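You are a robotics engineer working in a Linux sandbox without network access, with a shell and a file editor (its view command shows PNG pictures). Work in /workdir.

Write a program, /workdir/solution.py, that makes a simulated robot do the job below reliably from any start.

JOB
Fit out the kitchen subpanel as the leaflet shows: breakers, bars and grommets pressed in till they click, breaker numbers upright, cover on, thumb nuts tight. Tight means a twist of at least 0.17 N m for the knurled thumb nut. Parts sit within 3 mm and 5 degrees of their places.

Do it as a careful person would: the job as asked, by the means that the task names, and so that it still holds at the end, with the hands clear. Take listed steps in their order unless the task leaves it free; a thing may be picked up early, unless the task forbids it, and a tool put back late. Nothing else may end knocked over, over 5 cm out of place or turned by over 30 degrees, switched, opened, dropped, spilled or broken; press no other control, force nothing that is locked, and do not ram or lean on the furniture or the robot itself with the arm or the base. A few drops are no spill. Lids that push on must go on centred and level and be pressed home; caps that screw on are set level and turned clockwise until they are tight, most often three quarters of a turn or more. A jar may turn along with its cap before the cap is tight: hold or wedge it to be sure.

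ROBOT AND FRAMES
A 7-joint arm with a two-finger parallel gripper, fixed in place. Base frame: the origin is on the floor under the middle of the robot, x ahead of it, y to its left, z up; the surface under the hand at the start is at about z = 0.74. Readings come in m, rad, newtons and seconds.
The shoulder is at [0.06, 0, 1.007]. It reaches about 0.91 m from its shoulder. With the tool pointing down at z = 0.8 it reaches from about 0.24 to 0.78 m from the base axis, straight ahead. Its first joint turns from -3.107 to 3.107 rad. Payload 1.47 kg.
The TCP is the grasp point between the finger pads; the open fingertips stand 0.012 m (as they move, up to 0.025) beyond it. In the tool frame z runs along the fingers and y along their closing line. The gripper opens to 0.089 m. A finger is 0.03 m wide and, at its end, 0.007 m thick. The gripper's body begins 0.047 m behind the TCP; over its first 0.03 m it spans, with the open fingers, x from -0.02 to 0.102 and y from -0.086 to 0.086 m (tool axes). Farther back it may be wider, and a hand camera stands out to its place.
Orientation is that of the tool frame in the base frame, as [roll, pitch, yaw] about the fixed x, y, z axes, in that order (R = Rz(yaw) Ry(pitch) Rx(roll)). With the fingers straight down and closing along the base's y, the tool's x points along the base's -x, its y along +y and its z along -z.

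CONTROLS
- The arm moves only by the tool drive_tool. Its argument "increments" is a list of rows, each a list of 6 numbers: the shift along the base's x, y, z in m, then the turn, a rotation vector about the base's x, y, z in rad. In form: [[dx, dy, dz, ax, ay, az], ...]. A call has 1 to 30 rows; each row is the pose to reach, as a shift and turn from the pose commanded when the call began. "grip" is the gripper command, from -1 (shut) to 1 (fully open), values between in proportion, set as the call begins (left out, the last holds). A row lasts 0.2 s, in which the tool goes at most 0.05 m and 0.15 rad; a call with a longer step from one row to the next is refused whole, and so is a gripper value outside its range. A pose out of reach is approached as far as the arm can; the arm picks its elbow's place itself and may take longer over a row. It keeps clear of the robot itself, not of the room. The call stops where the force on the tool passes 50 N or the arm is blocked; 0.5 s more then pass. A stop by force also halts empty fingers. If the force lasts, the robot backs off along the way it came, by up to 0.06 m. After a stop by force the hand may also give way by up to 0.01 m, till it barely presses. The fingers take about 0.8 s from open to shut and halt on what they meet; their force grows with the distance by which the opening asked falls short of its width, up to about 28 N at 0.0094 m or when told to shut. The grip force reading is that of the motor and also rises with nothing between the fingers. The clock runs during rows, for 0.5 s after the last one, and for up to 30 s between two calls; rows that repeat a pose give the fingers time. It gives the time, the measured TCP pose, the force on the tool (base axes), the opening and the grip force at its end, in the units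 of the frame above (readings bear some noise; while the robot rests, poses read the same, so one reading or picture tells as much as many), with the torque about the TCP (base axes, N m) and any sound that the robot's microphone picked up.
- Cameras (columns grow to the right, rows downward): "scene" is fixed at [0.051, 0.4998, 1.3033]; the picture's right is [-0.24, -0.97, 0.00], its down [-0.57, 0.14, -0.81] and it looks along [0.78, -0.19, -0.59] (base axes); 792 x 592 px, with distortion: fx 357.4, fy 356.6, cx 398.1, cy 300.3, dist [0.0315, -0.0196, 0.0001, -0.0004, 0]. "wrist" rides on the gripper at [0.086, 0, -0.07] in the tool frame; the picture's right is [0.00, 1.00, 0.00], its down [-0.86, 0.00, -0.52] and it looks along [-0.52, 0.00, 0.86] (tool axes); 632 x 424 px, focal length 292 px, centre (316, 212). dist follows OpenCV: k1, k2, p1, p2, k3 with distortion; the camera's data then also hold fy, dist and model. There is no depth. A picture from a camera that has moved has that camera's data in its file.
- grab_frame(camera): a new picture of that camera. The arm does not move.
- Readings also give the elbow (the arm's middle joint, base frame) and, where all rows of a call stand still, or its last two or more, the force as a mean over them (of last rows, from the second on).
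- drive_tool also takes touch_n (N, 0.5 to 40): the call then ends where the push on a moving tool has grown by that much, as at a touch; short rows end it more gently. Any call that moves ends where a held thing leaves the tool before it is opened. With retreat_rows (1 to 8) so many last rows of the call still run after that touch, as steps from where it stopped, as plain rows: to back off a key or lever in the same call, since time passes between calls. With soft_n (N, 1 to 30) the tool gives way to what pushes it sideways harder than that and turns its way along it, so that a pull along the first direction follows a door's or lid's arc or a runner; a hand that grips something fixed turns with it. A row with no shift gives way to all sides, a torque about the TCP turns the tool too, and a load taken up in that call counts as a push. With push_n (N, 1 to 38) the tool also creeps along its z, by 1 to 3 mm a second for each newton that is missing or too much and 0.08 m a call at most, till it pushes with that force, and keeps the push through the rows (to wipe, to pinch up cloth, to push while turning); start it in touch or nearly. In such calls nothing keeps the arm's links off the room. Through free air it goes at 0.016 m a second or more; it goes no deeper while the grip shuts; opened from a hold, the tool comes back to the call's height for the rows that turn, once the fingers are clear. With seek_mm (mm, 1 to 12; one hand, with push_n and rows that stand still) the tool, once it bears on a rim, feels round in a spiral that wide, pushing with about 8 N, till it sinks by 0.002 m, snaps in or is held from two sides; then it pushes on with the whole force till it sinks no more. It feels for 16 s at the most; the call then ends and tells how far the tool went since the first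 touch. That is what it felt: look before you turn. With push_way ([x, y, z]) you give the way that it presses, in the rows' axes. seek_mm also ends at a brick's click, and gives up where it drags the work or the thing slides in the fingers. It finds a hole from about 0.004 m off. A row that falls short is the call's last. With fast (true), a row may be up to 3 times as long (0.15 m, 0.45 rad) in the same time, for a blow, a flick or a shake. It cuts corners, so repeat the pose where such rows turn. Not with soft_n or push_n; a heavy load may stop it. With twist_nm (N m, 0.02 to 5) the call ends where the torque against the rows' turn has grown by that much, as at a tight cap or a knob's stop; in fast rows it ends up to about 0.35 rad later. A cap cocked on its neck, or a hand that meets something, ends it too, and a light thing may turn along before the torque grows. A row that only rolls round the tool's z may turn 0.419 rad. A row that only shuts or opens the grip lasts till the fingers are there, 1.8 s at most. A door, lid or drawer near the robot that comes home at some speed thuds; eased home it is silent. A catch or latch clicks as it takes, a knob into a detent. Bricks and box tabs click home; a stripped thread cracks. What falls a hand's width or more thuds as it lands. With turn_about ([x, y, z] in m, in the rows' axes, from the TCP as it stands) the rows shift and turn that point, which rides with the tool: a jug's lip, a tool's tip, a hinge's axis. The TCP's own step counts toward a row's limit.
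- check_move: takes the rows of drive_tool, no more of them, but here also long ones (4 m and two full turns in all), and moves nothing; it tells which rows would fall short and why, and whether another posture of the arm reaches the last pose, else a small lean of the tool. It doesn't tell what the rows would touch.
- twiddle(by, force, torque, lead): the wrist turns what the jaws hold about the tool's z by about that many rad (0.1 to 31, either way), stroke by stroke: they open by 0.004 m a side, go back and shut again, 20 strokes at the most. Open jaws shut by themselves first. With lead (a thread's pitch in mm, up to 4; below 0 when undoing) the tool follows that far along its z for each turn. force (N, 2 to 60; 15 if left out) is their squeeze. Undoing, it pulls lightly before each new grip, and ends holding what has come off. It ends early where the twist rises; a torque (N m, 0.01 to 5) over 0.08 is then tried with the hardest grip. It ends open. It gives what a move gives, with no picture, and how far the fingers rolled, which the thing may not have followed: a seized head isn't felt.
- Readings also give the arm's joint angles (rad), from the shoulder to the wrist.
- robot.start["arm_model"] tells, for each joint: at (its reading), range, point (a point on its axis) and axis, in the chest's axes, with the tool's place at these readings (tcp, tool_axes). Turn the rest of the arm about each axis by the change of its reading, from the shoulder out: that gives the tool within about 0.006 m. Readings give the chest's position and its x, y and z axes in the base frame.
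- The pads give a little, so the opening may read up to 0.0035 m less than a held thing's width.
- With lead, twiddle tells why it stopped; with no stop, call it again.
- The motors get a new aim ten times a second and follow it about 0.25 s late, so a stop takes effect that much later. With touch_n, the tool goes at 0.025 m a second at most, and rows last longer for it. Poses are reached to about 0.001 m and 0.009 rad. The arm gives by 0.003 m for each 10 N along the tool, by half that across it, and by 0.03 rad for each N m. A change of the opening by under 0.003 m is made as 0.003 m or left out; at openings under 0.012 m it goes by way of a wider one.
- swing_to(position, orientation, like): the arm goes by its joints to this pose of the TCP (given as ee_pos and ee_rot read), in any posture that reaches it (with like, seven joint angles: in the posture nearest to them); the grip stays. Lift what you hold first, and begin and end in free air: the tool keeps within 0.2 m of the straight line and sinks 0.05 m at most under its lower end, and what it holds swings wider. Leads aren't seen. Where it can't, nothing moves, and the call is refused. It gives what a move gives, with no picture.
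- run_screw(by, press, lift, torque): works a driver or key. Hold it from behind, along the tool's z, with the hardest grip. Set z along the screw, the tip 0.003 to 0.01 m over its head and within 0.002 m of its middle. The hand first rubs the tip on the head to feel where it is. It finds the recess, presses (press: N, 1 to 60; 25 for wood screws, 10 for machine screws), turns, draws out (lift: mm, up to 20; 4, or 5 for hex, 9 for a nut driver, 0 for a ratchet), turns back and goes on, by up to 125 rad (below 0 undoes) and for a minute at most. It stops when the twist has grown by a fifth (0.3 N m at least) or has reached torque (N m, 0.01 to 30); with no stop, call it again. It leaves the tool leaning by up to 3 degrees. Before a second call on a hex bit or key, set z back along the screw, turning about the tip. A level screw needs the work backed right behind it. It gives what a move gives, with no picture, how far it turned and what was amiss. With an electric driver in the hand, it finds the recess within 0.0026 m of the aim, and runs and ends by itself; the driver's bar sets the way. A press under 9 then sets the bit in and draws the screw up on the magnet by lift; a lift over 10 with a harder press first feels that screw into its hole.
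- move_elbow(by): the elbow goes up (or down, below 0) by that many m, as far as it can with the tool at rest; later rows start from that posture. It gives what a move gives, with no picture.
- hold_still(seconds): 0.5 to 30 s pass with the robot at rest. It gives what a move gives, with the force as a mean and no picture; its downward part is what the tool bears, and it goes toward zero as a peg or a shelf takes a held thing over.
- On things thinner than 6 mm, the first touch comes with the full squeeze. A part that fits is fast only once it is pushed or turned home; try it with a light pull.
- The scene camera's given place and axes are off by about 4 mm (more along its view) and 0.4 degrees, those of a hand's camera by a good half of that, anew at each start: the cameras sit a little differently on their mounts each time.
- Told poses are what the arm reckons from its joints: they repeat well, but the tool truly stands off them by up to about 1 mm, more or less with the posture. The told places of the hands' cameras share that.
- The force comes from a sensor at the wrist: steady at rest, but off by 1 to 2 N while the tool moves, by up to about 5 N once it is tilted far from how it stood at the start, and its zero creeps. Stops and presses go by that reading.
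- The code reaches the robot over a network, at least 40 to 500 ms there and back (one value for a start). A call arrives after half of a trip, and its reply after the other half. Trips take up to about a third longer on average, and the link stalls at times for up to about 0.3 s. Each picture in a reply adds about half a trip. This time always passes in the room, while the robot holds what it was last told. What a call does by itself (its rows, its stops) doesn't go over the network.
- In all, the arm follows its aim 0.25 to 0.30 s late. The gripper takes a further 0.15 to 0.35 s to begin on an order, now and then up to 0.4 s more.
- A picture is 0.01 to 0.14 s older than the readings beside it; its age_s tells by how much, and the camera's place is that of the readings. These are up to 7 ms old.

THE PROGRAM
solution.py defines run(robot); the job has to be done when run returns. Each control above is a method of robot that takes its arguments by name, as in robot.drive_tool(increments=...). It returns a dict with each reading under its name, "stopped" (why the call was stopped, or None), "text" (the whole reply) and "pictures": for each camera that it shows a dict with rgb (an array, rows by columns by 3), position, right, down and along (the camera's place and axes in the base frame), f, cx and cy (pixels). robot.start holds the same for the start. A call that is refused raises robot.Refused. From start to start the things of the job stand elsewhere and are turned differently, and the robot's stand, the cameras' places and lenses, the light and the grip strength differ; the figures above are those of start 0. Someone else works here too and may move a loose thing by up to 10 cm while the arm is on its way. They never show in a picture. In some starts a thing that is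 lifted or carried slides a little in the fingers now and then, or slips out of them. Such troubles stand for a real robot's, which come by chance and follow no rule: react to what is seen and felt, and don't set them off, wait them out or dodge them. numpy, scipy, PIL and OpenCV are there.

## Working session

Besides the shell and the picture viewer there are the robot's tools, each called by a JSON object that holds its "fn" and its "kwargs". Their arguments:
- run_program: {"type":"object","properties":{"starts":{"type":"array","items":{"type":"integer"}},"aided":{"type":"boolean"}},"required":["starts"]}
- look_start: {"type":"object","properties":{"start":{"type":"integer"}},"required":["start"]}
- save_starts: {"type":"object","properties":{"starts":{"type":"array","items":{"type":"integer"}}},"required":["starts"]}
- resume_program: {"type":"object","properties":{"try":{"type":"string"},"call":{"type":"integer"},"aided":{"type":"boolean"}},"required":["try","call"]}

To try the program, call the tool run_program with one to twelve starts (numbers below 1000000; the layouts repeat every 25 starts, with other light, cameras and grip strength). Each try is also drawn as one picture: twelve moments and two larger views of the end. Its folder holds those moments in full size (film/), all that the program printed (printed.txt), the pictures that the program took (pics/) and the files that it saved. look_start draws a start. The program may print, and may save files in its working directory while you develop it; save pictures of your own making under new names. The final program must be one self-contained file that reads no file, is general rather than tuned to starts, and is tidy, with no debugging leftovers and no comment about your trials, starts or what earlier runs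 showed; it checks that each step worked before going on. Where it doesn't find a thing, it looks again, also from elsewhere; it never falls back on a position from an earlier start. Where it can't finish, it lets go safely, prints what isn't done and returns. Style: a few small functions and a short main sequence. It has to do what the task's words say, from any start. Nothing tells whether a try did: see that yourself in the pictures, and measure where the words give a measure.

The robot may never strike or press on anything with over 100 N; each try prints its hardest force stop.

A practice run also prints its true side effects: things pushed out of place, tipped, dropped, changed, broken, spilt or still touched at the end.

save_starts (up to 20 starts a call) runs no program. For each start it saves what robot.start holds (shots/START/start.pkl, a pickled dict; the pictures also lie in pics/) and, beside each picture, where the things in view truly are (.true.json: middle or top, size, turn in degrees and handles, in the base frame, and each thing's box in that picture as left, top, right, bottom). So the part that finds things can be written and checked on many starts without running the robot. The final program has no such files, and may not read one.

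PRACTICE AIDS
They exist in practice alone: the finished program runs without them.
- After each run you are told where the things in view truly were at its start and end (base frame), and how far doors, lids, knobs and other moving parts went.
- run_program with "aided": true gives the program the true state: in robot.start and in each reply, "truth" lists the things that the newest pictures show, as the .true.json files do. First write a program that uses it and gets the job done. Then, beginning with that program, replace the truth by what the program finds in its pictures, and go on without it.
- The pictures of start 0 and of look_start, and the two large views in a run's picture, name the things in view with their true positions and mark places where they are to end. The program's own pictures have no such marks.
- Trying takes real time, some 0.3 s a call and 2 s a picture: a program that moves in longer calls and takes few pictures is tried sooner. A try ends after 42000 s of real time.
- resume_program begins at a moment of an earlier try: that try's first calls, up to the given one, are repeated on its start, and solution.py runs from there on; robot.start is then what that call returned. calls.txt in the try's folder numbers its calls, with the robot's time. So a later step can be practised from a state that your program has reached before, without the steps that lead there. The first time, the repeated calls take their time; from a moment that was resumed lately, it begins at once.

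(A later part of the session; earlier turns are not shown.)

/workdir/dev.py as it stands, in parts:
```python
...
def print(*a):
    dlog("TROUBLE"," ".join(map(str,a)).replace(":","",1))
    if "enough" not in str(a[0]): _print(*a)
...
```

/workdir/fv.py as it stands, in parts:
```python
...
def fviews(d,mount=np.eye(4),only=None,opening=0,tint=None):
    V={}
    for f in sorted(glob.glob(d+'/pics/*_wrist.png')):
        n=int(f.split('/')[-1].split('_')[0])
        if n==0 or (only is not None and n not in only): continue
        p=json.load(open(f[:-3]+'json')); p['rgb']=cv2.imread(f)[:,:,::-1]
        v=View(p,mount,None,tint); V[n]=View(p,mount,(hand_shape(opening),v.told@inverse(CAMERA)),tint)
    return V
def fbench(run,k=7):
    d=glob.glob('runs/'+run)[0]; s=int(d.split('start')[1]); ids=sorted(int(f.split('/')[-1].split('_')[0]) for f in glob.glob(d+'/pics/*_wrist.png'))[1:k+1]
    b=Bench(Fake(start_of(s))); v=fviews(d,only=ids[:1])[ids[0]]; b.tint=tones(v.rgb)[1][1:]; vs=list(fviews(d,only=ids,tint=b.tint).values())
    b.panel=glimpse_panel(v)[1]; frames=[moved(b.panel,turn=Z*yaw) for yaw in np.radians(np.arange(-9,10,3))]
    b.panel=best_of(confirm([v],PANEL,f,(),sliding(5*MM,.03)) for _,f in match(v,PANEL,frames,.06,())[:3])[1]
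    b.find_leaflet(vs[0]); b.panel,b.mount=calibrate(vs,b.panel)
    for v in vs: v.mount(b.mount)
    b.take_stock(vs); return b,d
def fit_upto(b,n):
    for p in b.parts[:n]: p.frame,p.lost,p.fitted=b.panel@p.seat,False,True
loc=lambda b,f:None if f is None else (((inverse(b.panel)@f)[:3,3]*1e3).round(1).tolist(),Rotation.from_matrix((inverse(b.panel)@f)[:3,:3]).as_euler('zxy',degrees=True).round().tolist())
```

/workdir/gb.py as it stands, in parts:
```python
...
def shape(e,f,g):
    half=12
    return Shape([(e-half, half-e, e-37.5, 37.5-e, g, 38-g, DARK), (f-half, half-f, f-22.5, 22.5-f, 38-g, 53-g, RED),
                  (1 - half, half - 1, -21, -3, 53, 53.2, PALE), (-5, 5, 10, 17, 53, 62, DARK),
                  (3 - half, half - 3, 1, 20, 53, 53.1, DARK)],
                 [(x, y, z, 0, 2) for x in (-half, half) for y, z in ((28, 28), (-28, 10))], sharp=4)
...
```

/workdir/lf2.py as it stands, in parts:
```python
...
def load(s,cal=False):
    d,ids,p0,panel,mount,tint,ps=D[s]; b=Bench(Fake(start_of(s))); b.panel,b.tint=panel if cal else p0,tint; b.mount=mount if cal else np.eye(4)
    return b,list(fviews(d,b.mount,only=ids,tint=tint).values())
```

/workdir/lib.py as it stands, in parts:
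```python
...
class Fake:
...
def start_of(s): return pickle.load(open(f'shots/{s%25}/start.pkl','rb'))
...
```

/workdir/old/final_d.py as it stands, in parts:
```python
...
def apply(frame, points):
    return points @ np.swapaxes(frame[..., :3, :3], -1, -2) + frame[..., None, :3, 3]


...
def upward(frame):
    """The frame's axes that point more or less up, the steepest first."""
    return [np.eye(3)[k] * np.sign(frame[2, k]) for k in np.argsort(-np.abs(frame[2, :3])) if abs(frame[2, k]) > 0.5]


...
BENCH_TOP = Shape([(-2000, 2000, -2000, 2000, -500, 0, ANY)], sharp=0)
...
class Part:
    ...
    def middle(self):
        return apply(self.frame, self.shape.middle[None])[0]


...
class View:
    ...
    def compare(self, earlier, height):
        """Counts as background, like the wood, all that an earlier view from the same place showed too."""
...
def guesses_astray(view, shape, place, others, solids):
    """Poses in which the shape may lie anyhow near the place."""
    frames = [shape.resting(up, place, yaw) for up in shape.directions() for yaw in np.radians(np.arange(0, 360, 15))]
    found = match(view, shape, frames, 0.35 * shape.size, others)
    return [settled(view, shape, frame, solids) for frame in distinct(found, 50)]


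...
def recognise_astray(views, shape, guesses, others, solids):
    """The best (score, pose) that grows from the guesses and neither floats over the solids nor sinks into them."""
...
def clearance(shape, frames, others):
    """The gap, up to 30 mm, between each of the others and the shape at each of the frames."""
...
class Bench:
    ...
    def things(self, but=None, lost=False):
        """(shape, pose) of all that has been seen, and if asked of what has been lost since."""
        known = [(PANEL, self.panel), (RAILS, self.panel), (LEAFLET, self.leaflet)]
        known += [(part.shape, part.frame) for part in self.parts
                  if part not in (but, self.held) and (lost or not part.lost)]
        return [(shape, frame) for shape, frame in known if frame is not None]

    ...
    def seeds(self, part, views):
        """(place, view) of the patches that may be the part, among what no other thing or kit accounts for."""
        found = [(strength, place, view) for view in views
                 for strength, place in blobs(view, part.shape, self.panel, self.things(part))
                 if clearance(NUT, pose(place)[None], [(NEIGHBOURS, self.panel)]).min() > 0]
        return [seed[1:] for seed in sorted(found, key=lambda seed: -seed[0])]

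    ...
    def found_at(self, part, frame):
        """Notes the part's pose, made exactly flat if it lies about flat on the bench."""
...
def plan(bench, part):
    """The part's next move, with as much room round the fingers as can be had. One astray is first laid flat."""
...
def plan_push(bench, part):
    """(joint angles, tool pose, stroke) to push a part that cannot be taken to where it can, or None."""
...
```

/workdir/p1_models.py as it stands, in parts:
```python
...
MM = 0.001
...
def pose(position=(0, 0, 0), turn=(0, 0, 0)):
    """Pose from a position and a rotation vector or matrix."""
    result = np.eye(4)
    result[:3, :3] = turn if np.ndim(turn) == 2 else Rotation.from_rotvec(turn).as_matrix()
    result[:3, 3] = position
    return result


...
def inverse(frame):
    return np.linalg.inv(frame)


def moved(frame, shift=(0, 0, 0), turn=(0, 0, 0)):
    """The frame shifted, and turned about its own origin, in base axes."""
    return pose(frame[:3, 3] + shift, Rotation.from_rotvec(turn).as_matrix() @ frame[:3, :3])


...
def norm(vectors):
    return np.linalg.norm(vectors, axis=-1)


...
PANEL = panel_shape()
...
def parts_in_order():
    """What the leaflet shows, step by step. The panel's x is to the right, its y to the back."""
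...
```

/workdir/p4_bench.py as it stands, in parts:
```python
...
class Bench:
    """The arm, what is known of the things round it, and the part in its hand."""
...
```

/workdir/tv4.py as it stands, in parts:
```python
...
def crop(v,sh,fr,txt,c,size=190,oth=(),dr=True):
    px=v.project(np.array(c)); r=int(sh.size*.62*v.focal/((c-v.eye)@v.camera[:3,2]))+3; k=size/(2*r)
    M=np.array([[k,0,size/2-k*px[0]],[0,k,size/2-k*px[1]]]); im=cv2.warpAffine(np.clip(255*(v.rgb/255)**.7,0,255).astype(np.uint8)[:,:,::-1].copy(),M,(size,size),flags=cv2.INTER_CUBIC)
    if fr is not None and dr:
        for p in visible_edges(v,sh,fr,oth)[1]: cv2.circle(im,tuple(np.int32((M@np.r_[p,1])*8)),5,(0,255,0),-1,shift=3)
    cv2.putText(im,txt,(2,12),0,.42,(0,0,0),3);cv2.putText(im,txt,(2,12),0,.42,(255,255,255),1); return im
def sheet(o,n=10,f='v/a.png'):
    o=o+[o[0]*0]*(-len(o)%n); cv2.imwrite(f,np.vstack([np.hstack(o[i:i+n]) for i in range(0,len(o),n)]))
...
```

View /workdir/v/a.png

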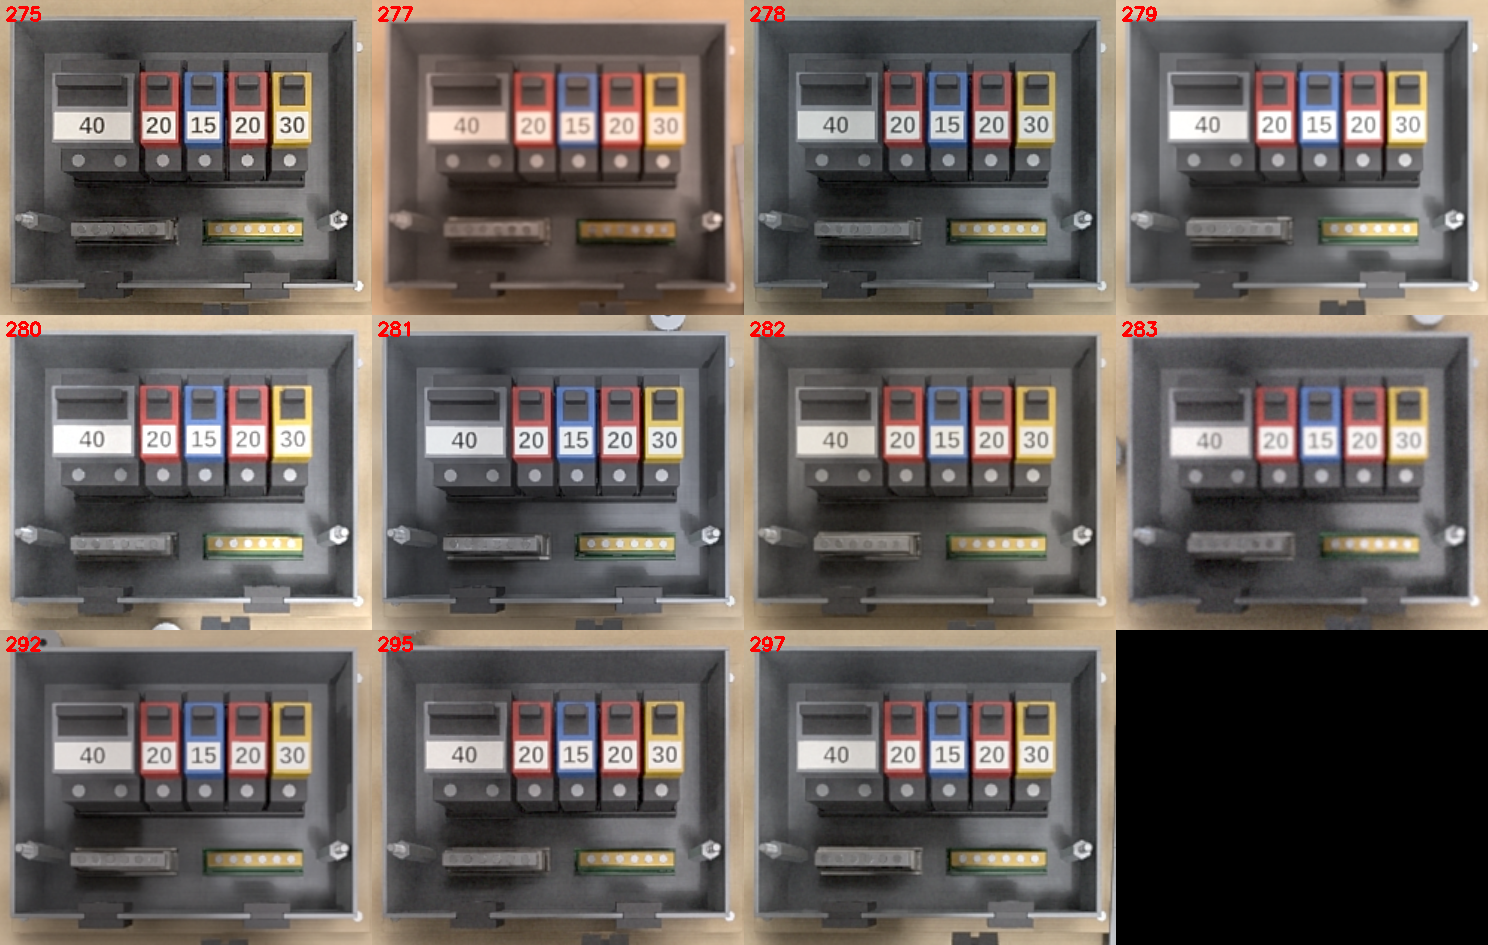

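```bash
cd /workdir && cat lib.py | head -80; cat dev.py; ls x_*.py; cat ed.py; cat x_leaf.py; cat x_job.py
```

```text
import pickle,glob,time,sys,json,os
exec(''.join(open(f).read() for f in sorted(glob.glob('p[1-9]_*.py'))))
class Fake:
    class Refused(Exception): pass
    def __init__(s,st): s.start=st
def start_of(s): return pickle.load(open(f'shots/{s%25}/start.pkl','rb'))
def truth(s):
    T={}
    for f in glob.glob(f'shots/{s%25}/pics/*.true.json'):
        J=json.load(open(f))
        for t in (J if isinstance(J,list) else J['things']): T[t['name'],tuple(t['centre'])]=t
    return list(T.values())
def toolpose(r): return pose(r['ee_pos'],Rotation.from_euler('xyz',r['ee_rot']).as_matrix())
def run_views(d,mount=np.eye(4),only=None):
    L=pickle.load(open(d+'/log.pkl','rb')); F=sorted(glob.glob(d+'/pics/*_wrist.png'),key=lambda f:int(f.split('/')[-1].split('_')[0]))[1:]; V={}
    P=[l for l in L if l[0]=='pic']
    tint=tones(np.float32(cv2.imread(F[0])[:,:,::-1]))[1][1:]
    for l,f in zip(P,F[-len(P):] if len(F)>len(P) else F):
        if only is not None and l[1] not in only: continue
        p=dict(l[2]); p['rgb']=cv2.imread(f)[:,:,::-1]; V[l[1]]=View(p,mount,(hand_shape(l[3]['width']),toolpose(l[3])),tint)
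    return V,L
def bgr(v,k=1,g=.8): return cv2.resize(np.uint8(255*(v.rgb/255)**g)[:,:,::-1],None,fx=k,fy=k,interpolation=cv2.INTER_CUBIC)
def draw(im,v,shape,frame,others=(),k=1,col=(0,255,0)):
    for p in visible_edges(v,shape,frame,others)[1]: cv2.circle(im,tuple(np.int32(((p+.5)*k-.5)*8)),4,col,-1,shift=3)
def sheet(o,n=10,f='v/a.png'):
    o=o+[o[0]*0]*(-len(o)%n); cv2.imwrite(f,np.vstack([np.hstack(o[i:i+n]) for i in range(0,len(o),n)]))
def crop(v,sh,fr,txt,c,size=190,oth=(),dr=True):
    px=v.project(np.array(c)); r=int(sh.size*.62*v.focal/((c-v.eye)@v.camera[:3,2]))+3; k=size/(2*r)
    M=np.array([[k,0,size/2-k*px[0]],[0,k,size/2-k*px[1]]]); im=cv2.warpAffine(bgr(v,g=.7),M,(size,size),flags=cv2.INTER_CUBIC)
    if fr is not None and dr:
        for p in visible_edges(v,sh,fr,oth)[1]: cv2.circle(im,tuple(np.int32((M@np.r_[p,1])*8)),5,(0,255,0),-1,shift=3)
    cv2.putText(im,txt,(2,12),0,.42,(0,0,0),3);cv2.putText(im,txt,(2,12),0,.42,(255,255,255),1); return im
def key(p): return {'left':p.name.split()[1] if ' ' in p.name else '','right':p.name.split()[-1 if 'red' not in p.name else 1] if ' ' in p.name else ''}.get(p.name.split()[0],p.name.split()[0]).replace('nut','thumb').replace('cover','panel cover')


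# ---- DEV ONLY
import pickle, time as _time
KN={'stopped','text','clock','ee_pos','ee_rot','force','moment','width','finger_force','joint angles','elbow',"joints allow a turn about the tool's z of",'chest position','chest axes','truth','pictures','taken','stops so far','mean force'}
LOG=[]; LINES=[]; KEYS=set()
def dlog(*a):
    LINES.append(' '.join(str(x) for x in a))
class Spy:
    def __init__(s,r): s.r=r; s.start=r.start; s.Refused=r.Refused; s.n=0; s.last=r.start
    def __getattr__(s,name):
        def call(**k):
            s.n+=1
            a={x:(np.round(np.array(y[-1])*1e3,1).tolist(),len(y)) if x=='increments' else np.round(y,2).tolist() for x,y in k.items() if x not in('orientation','position','camera')}
            try: R=getattr(s.r,name)(**k)
            except s.Refused as e: dlog(s.n,name,a,k.get('position'),'REFUSED',e); raise
            if name=='grab_frame':
                dlog(s.n,'pic'); LOG.append(('pic',s.n,{x:y for x,y in R['pictures'][k['camera']].items() if x!='rgb'},{x:s.last[x] for x in('ee_pos','ee_rot','width')},R.get('truth')))
            else:
                s.last=R; ex=[l for l in R['text'].split('\n') if l.split(':')[0] not in KN and l.strip() and l!=R['stopped']]
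                dq=round(float(np.abs(np.array(R['joint angles'])-k['like']).max()),2) if 'like' in k else ''
                dlog(s.n,name,a,'t',R['clock'],R['ee_pos'],'F',R['force'],'M',R['moment'],'w',R['width'],R['finger_force'],dq,R['stopped'] or '',[e for e in ex if not e.startswith('stopped in')] or '')
            return R
        return call
def _trace(cls,name,show):
    f=cls[name] if isinstance(cls,dict) else getattr(cls,name)
    def g(*a,**k):
        t=_time.process_time(); r=f(*a,**k); x=show(a,r)
        if x: dlog(f'   [{name} {_time.process_time()-t:.1f}s]',x)
        return r
    cls.__setitem__(name,g) if isinstance(cls,dict) else setattr(cls,name,g)
def _fr(f): return None if f is None else ((f[:3,3]*1e3).round(1).tolist(),Rotation.from_matrix(f[:3,:3]).as_euler('zxy',degrees=True).round(1).tolist())
_trace(Bench,'search',lambda a,r:(a[1].name,_fr(None if a[1].lost else inverse(a[0].panel)@a[1].frame)))
_trace(globals(),'calibrate',lambda a,r:(_fr(r[0]),(offset(np.eye(4),r[1])*1e3).round(2).tolist()))
_trace(globals(),'recognise',lambda a,r:f'{r[0]:.2f}' if r[0]>.4 else '')
_trace(Arm,'route',lambda a,r:'detour' if len(r)>1 else '')
def _finish():
    open('log.txt','w').write('\n'.join(LINES)+'\n'); pickle.dump(LOG,open('log.pkl','wb'))
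_trace(globals(),'sight',lambda a,r:(a[1].name,_fr(inverse(a[0].panel)@a[1].frame)))
def _state(b,tag='state'): LOG.append((tag,b.panel,b.mount,b.leaflet,[p.frame for p in b.parts],b.robot.n,b.held and b.parts.index(b.held),b.grip))
_trace(globals(),'gauge',lambda a,r:_state(a[0],'gauge'))
_trace(globals(),'pick',lambda a,r:_state(a[0],'pick'))
_trace(Bench,'search_astray',lambda a,r:not a[1].lost and (a[1].name,a[2].compared,a[1].astray,_fr(inverse(a[0].panel)@a[1].frame)))
_trace(globals(),'recognise_astray',lambda a,r:len(a[0])>1 and f'{r[0]:.2f}')
_trace(Bench,'search_seat',lambda a,r:(_state(a[0],'seat'),r,r and _fr(inverse(a[0].panel@a[1].seat)@a[1].frame))[1:])
_trace(Bench,'compare_panel',lambda a,r:_state(a[0],'compare'))
_trace(Bench,'record_panel',lambda a,r:_state(a[0],'record'))
def _before(name,show):
    f=globals()[name]
    def g(*a,**k):
        dlog(*show(*a)); return f(*a,**k)
    globals()[name]=g
_before('handle',lambda b,m:('MOVE',m.part.name,round(m.width*1e3),round(m.cost,1),m.final,'tilt',round(np.degrees(np.arcsin((m.part.frame@m.grip)[2,0]))),'astray'*int(m.part.astray)))
_before('fit_in_place',lambda b,m:('MOVE in place',m.part.name))
_before('push',lambda b,p,s,t,k:('PUSH',p.name,k.round(3)))
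_before('let_go',lambda b,f,s:('   seated' if s<SLACK else '   down',(offset(f@b.grip,b.arm.tool)*1e3).round(1)))
_lower=Arm.lower
def _low(s,*a,**k):
    r=_lower(s,*a,**k); dlog('   left',round(r*1e3,1)); return r
Arm.lower=_low
_print=print
def print(*a):
    dlog("TROUBLE"," ".join(map(str,a)).replace(":","",1))
    if "enough" not in str(a[0]): _print(*a)
_gauge=gauge
def gauge(b):
    g=b.grip; v=_gauge(b); dlog('   gauge',(offset(inverse(g),inverse(b.grip))*1e3).round(1)); return v
x_drop.py
x_job.py
x_leaf.py
x_nc.py
x_nut.py
x_seat.py
x_survey.py
x_up.py
def sub(f,a,b):
    s=open(f).read(); assert s.count(a)==1,(f,a,s.count(a)); open(f,'w').write(s.replace(a,b))
def between(f,a,b,new):
    s=open(f).read(); i=s.index(a); j=s.index(b,i+1) if b else len(s); open(f,'w').write(s[:i]+new+s[j:])


def run(robot):
    b=Bench(Spy(robot))
    try:
        b.arm.jaws(0); v=b.find_panel()
        for x in (None,0,-0.08,0.08):
            if x is not None: v=b.look(b.on_table(x,0.1),0.42,heading=-np.pi/2)
            s,f=recognise_leaflet(v,b.panel,b.things()); _print(x,round(s,1),_fr(inverse(b.panel)@f))
        b.get_bearings()
        for p in b.parts[:2]: install(b,p)
    finally: _finish()
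def run(robot):
    b=Bench(Spy(robot))
    try:
        b.get_bearings(); _state(b)
        for p in b.parts:
            try: install(b,p)
            except Trouble as t: print(t)
            _finish()
        print('NOT DONE',[p.name for p in b.parts if not p.fitted])
    finally:
        _finish()
```

```bash
cd /workdir
cat > t60.py <<'E'
from fv import *
b,d=fbench('027_start276'); fit_upto(b,5); p=b.parts[5]; p.lost=True
V=fviews(d,b.mount,tint=b.tint,only=[297,310,313,315,325,328,330,333])
V[325].compare(V[297],b.panel[2,3]+.03)
others=b.things(p); solids=others+[(BENCH_TOP,b.panel)]
o=[]
for n in (315,325):
    v=V[n]
    for place,_ in b.seeds(p,[v])[:2]:
        g=guesses_astray(v,p.shape,place,others,solids); s,f=recognise_astray([v],p.shape,g,others,solids); print(n,round(s,2),loc(b,f))
        if n==325 and s>.4:
            s,f=recognise_astray([v,V[328],V[330]],p.shape,[f]+g,others,solids); print('  3 views',round(s,2),loc(b,f)); best=f
for n in (310,313,325,328,330): o.append(crop(V[n],p.shape,best,str(n),apply(best,p.shape.middle[None])[0],380,others))
sheet(o,5)
b.found_at(p,best); print(p.astray, upward(p.frame), clearance(p.shape,p.frame[None],others).min())
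pickle.dump((b.panel,b.leaflet,[(q.frame,q.lost,q.fitted,q.astray) for q in b.parts]),open('s276.pkl','wb'))
print(plan(b,p),plan_push(b,p))
E
export OMP_NUM_THREADS=1 OPENBLAS_NUM_THREADS=1; time python3 t60.py
```

```text
315 0.57 ([-102.6, 174.9, 67.2], [-104.0, 53.0, 173.0])
315 0.52 ([229.6, -90.7, 48.1], [-131.0, 1.0, -124.0])
325 0.52 ([-34.6, -38.6, 22.1], [-179.0, -51.0, -2.0])
  3 views 0.55 ([-35.2, -38.8, 20.3], [-180.0, -53.0, -1.0])
325 0.51 ([-34.6, -38.7, 22.3], [-179.0, -51.0, -2.0])
  3 views 0.55 ([-35.3, -37.9, 19.3], [-180.0, -50.0, -1.0])
True [array([0., 1., 0.]), array([0., 0., 1.])] -0.0012819525991128108
None None
real	1m12.785s
user	1m11.433s
sys	0m0.915s
```

View /workdir/v/a.png

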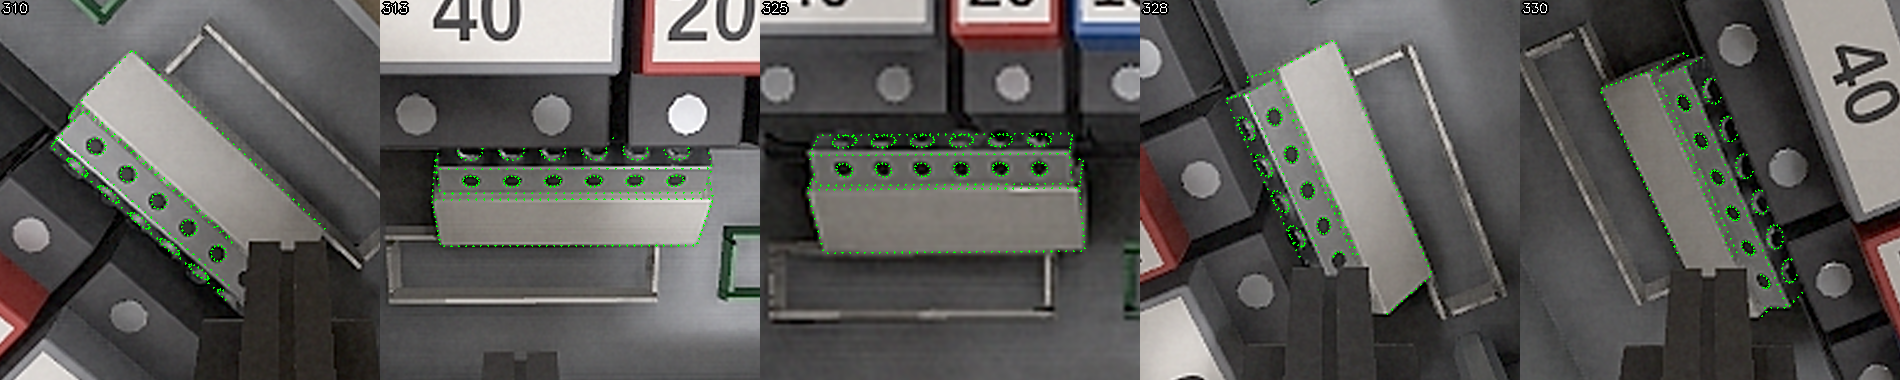

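```bash
cd /workdir && cat rp.py | head -60; cat > settle.py <<'E'
# plausible resting poses of parts dropped over the box (stochastic descent), in the panel frame
from lib import *
def settle(shape,solids,xy,rng,tilt):
    c=pose(shape.middle); ci=inverse(c)
    R=Rotation.from_rotvec(rng.normal(size=3)*tilt).as_matrix()@pose(turn=Z*rng.normal()*.5)[:3,:3]
    f=pose(np.r_[xy,.14],R)
    line=np.array([moved(f,-Z*k*MM) for k in range(140)]); g=clearance(shape,line@ci,solids).min(0); f=line[max(np.argmax(g<0)-1,0)]
    fails=0; step=1.
    for it in range(260):
        n=60; d=rng.normal(size=(n,6))*step*np.r_[[1.2*MM]*3,[2.4*MM/shape.size*1.5]*3]*rng.uniform(.1,1,(n,1)); d[:,2]=-np.abs(d[:,2])*rng.uniform(0,1,n)
        t=np.tile(f,(n,1,1)); t[:,:3,3]+=d[:,:3]; t[:,:3,:3]=Rotation.from_rotvec(d[:,3:]).as_matrix()@f[:3,:3]
        ok=clearance(shape,t@ci,solids).min(0)>=0
        e=np.where(ok,d[:,2]+.08*norm(d[:,:2]),1)
        if e.min()<0: f=t[e.argmin()]; fails=0; step=min(step*1.3,1.5)
        else:
            fails+=1; step*=.8
            if fails>14: break
    return f@ci
if __name__=='__main__':
    seed=int(sys.argv[1]); rng=np.random.default_rng(seed); P=parts_in_order(); out=[]
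    for i in range(int(sys.argv[2])):
        k=[0,1,2,3,4,5,6,7,8,5,6,7,8][i%13]; p=P[k]
        solids=[(PANEL,np.eye(4)),(BENCH_TOP,np.eye(4))]+[(q.shape,q.seat) for q in P[:k]]
        xy=p.seat[:2,3]+rng.normal(size=2)*.02 if rng.random()<.5 else rng.uniform([-.11,-.09],[.11,.09])
        out.append((k,settle(p.shape,solids,xy,rng,rng.choice([.3,1.]))))
    pickle.dump(out,open(f'settle{seed}.pkl','wb'))
E
export OMP_NUM_THREADS=1 OPENBLAS_NUM_THREADS=1; time (python3 settle.py 1 104 & python3 settle.py 2 104; wait)
```

```text
# random placements: python3 rp.py seed n [mode]
from lib import *
S=pickle.load(open('v/states.pkl','rb'))
def case(seed,mode):
    rng=np.random.default_rng(seed); s=int(rng.integers(25)); panel,leaf,fr=S[s]; b=Bench(Fake(start_of(s))); b.panel,b.leaflet=panel,leaf
    i=int(rng.choice([0,0,1,2,3,5,6,7,8,10,11])); p=b.parts[i]
    for k,(q,f) in enumerate(zip(b.parts,fr)):
        q.frame=f; q.lost=f is None
        if k<i: q.frame,q.fitted,q.lost=panel@q.seat,True,False
    for _ in range(3000):
        ups=p.shape.rests if mode!='far' else ([Z] if i in(0,10,11) else [Z,X,-X,X,-X] if i<5 else [Z,Y,Y,Y] if i<7 else [Y])
        place=b.on_table(rng.uniform(-.37,.45),rng.uniform(-.17,.29)); p.frame=p.shape.resting(ups[rng.integers(len(ups))],place,rng.uniform(0,7)); p.lost=False
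        r=norm((place-b.arm.points[0])[:2]); g=clearance(p.shape,p.frame[None],b.obstacles(p)).min()
        if mode=='far' and .7<r<(.79 if i==0 else .85) and g>.015: return b,p,s
        if mode=='tight' and r<.8 and .001<g<.015: return b,p,s
        if mode=='any' and r<.8 and .001<g: return b,p,s
    return case(seed+99991,mode)
def chain(b,p):
    txt=''
    for k in range(8):
        m=plan(b,p)
        if m is None:
            r=plan_push(b,p)
            if r: txt+='P'; p.frame=moved(p.frame,r[2]*(1-.005/norm(r[2]))); continue
            try: m=plan_room(b,p); txt+='R'
            except Trouble: return txt+'!'
        txt+='F' if m.final else 's' if upward(m.goal)[0]@m.up>.5 else 't'
        m.part.frame=m.goal; b.shunned+=[m.start,m.end]
        if m.final: return txt
    return txt+'!loop'
if __name__=='__main__':
    from collections import Counter
    C=Counter(); t=time.time(); mode=sys.argv[3]
    for seed in (range(int(sys.argv[1]),int(sys.argv[2])) if sys.argv[2]!='-' else map(int,sys.argv[1].split(','))):
        b,p,s=case(seed,mode); loc=inverse(b.panel); m=apply(loc,p.middle[None])[0]; r=norm((p.middle-b.arm.points[0])[:2]); up=upward(p.frame)[0]
        g=clearance(p.shape,p.frame[None],b.obstacles(p))[:,0]; lf=apply(inverse(b.leaflet),p.middle[None])[0]
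        txt=chain(b,p); C[txt]+=1
        if '!' in txt: print(seed,s,p.name,up.astype(int),(m[:2]*1e3).round(),f'r{r:.2f} gap{g.min()*1e3:.0f} to',g.argmin(),'lf',(lf[:2]*1e3).round(),txt,flush=True)
    print(C.most_common(),f'{time.time()-t:.0f}s')
real	4m14.474s
user	7m33.773s
sys	0m26.680s
```

```bash
cd /workdir && cat > t61.py <<'E'
# planner coverage for parts settled in the box: t61.py seed
from lib import *
from collections import Counter
S=pickle.load(open('v/states.pkl','rb'))
def boxcase(k,f,s):
    panel,leaf,fr=S[s]; b=Bench(Fake(start_of(s))); b.panel,b.leaflet=panel,leaf
    for j,(q,g) in enumerate(zip(b.parts,fr)):
        q.frame=g; q.lost=g is None
        if j<k: q.frame,q.fitted,q.lost=panel@q.seat,True,False
    p=b.parts[k]; b.found_at(p,panel@f); return b,p
def desc(b,p):
    l=inverse(b.panel)@p.frame; return (apply(l,p.shape.middle[None])[0]*1e3).round().astype(int).tolist(),'up',l[2,:3].round(2).tolist(),'x',l[:3,0].round(2).tolist()
if __name__=='__main__':
    seed=int(sys.argv[1]); C=Counter(); bad=[]
    only=pickle.load(open(f'bad{seed}.pkl','rb')) if len(sys.argv)>2 else None
    for i,(k,f) in enumerate(pickle.load(open(f'settle{seed}.pkl','rb'))):
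        if only is not None and i not in only: continue
        b,p=boxcase(k,f,i%25); t=time.time()
        r='flat' if not p.astray else 'grip' if plan(b,p) else 'push' if plan_push(b,p) else 'NONE'
        C[p.name.split()[-1],r]+=1
        if r in('push','NONE'): bad.append(i); print(i,p.name,r,*desc(b,p),f'{time.time()-t:.0f}s',flush=True)
    print(sorted(C.items()))
    if only is None: pickle.dump(bad,open(f'bad{seed}.pkl','wb'))
E
export OMP_NUM_THREADS=1 OPENBLAS_NUM_THREADS=1; time (python3 t61.py 1 > o1.txt & python3 t61.py 2 > o2.txt; wait); cat o1.txt; tail -1 o2.txt
```

```text
5 white bar NONE [49, 79, 30] up [-0.0, 0.02, -1.0] x [-1.0, -0.03, -0.0] 3s
6 green bar NONE [-102, 46, 30] up [-0.0, -0.0, 1.0] x [-0.06, 1.0, -0.0] 7s
9 white bar NONE [-8, 78, 30] up [0.0, -0.0, 1.0] x [1.0, -0.02, 0.0] 3s
10 green bar NONE [17, -23, 51] up [-0.96, -0.27, 0.0] x [0.03, -0.27, -0.96] 2s
12 right grommet NONE [90, -74, 30] up [1.0, 0.0, 0.0] x [0.0, -0.0, 1.0] 2s
19 green bar NONE [33, -27, 29] up [0.0, -0.83, 0.56] x [1.0, 0.0, 0.0] 5s
20 left grommet NONE [-13, -28, 31] up [-0.0, 0.57, -0.82] x [1.0, -0.01, -0.0] 4s
21 right grommet NONE [6, -27, 29] up [-0.0, 0.0, 1.0] x [1.0, -0.02, -0.0] 2s
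22 white bar NONE [-49, -55, 28] up [-0.0, 0.89, 0.46] x [1.0, 0.0, -0.0] 2s
23 green bar NONE [72, -25, 32] up [-0.0, -0.38, 0.92] x [1.0, 0.07, -0.0] 3s
24 left grommet NONE [99, -16, 29] up [0.0, 0.0, 1.0] x [-0.02, -1.0, 0.0] 4s
25 right grommet NONE [-96, -70, 31] up [1.0, 0.0, 0.07] x [-0.05, -0.05, 1.0] 1s
31 white bar NONE [-21, -25, 30] up [0.0, -0.0, 1.0] x [1.0, 0.06, 0.0] 2s
34 right grommet NONE [-1, -33, 31] up [-0.69, -0.73, -0.0] x [0.67, -0.29, -0.69] 3s
44 white bar NONE [-36, -66, 31] up [-0.0, -0.57, 0.83] x [0.99, 0.1, -0.0] 4s
47 right grommet NONE [-51, -70, 29] up [0.0, 0.0, 1.0] x [1.0, -0.02, 0.0] 2s
58 green bar NONE [48, -26, 30] up [0.0, 0.23, -0.97] x [1.0, -0.04, 0.0] 3s
64 right grommet NONE [-86, -25, 29] up [-0.0, -0.0, -1.0] x [-0.98, 0.17, -0.0] 2s
70 white bar NONE [-43, -28, 30] up [0.0, 0.0, 1.0] x [1.0, -0.03, 0.0] 4s
71 green bar NONE [-34, 77, 30] up [-0.0, 0.0, -1.0] x [1.0, -0.04, -0.0] 3s
72 left grommet NONE [-47, -69, 48] up [-0.85, 0.29, 0.43] x [0.33, -0.4, -0.85] 1s
74 white bar NONE [-59, -26, 30] up [-0.0, 0.0, 1.0] x [1.0, 0.04, -0.0] 3s
76 left grommet NONE [-8, -72, 29] up [-0.0, 0.0, 1.0] x [0.97, -0.25, -0.0] 2s
77 right grommet NONE [92, 77, 29] up [0.0, 0.0, 1.0] x [1.0, -0.06, 0.0] 3s
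97 green bar NONE [47, -30, 31] up [0.0, 0.34, 0.94] x [1.0, 0.06, 0.0] 3s
99 right grommet NONE [14, -26, 30] up [1.0, -0.0, 0.0] x [0.0, 0.0, 1.0] 2s
101 green bar push [74, -116, 17] up [0.0, -0.35, 0.94] x [1.0, 0.03, 0.0] 4s
102 left grommet NONE [96, 24, 30] up [1.0, 0.0, 0.0] x [0.0, 0.0, 1.0] 2s
[(('bar', 'NONE'), 14), (('bar', 'flat'), 1), (('bar', 'grip'), 16), (('bar', 'push'), 1), (('breaker', 'grip'), 40), (('grommet', 'NONE'), 13), (('grommet', 'flat'), 10), (('grommet', 'grip'), 9)]
[(('bar', 'NONE'), 15), (('bar', 'flat'), 1), (('bar', 'grip'), 14), (('bar', 'push'), 2), (('breaker', 'flat'), 1), (('breaker', 'grip'), 39), (('grommet', 'NONE'), 12), (('grommet', 'flat'), 7), (('grommet', 'grip'), 13)]
real	3m15.473s
user	5m58.979s
sys	0m3.170s
```

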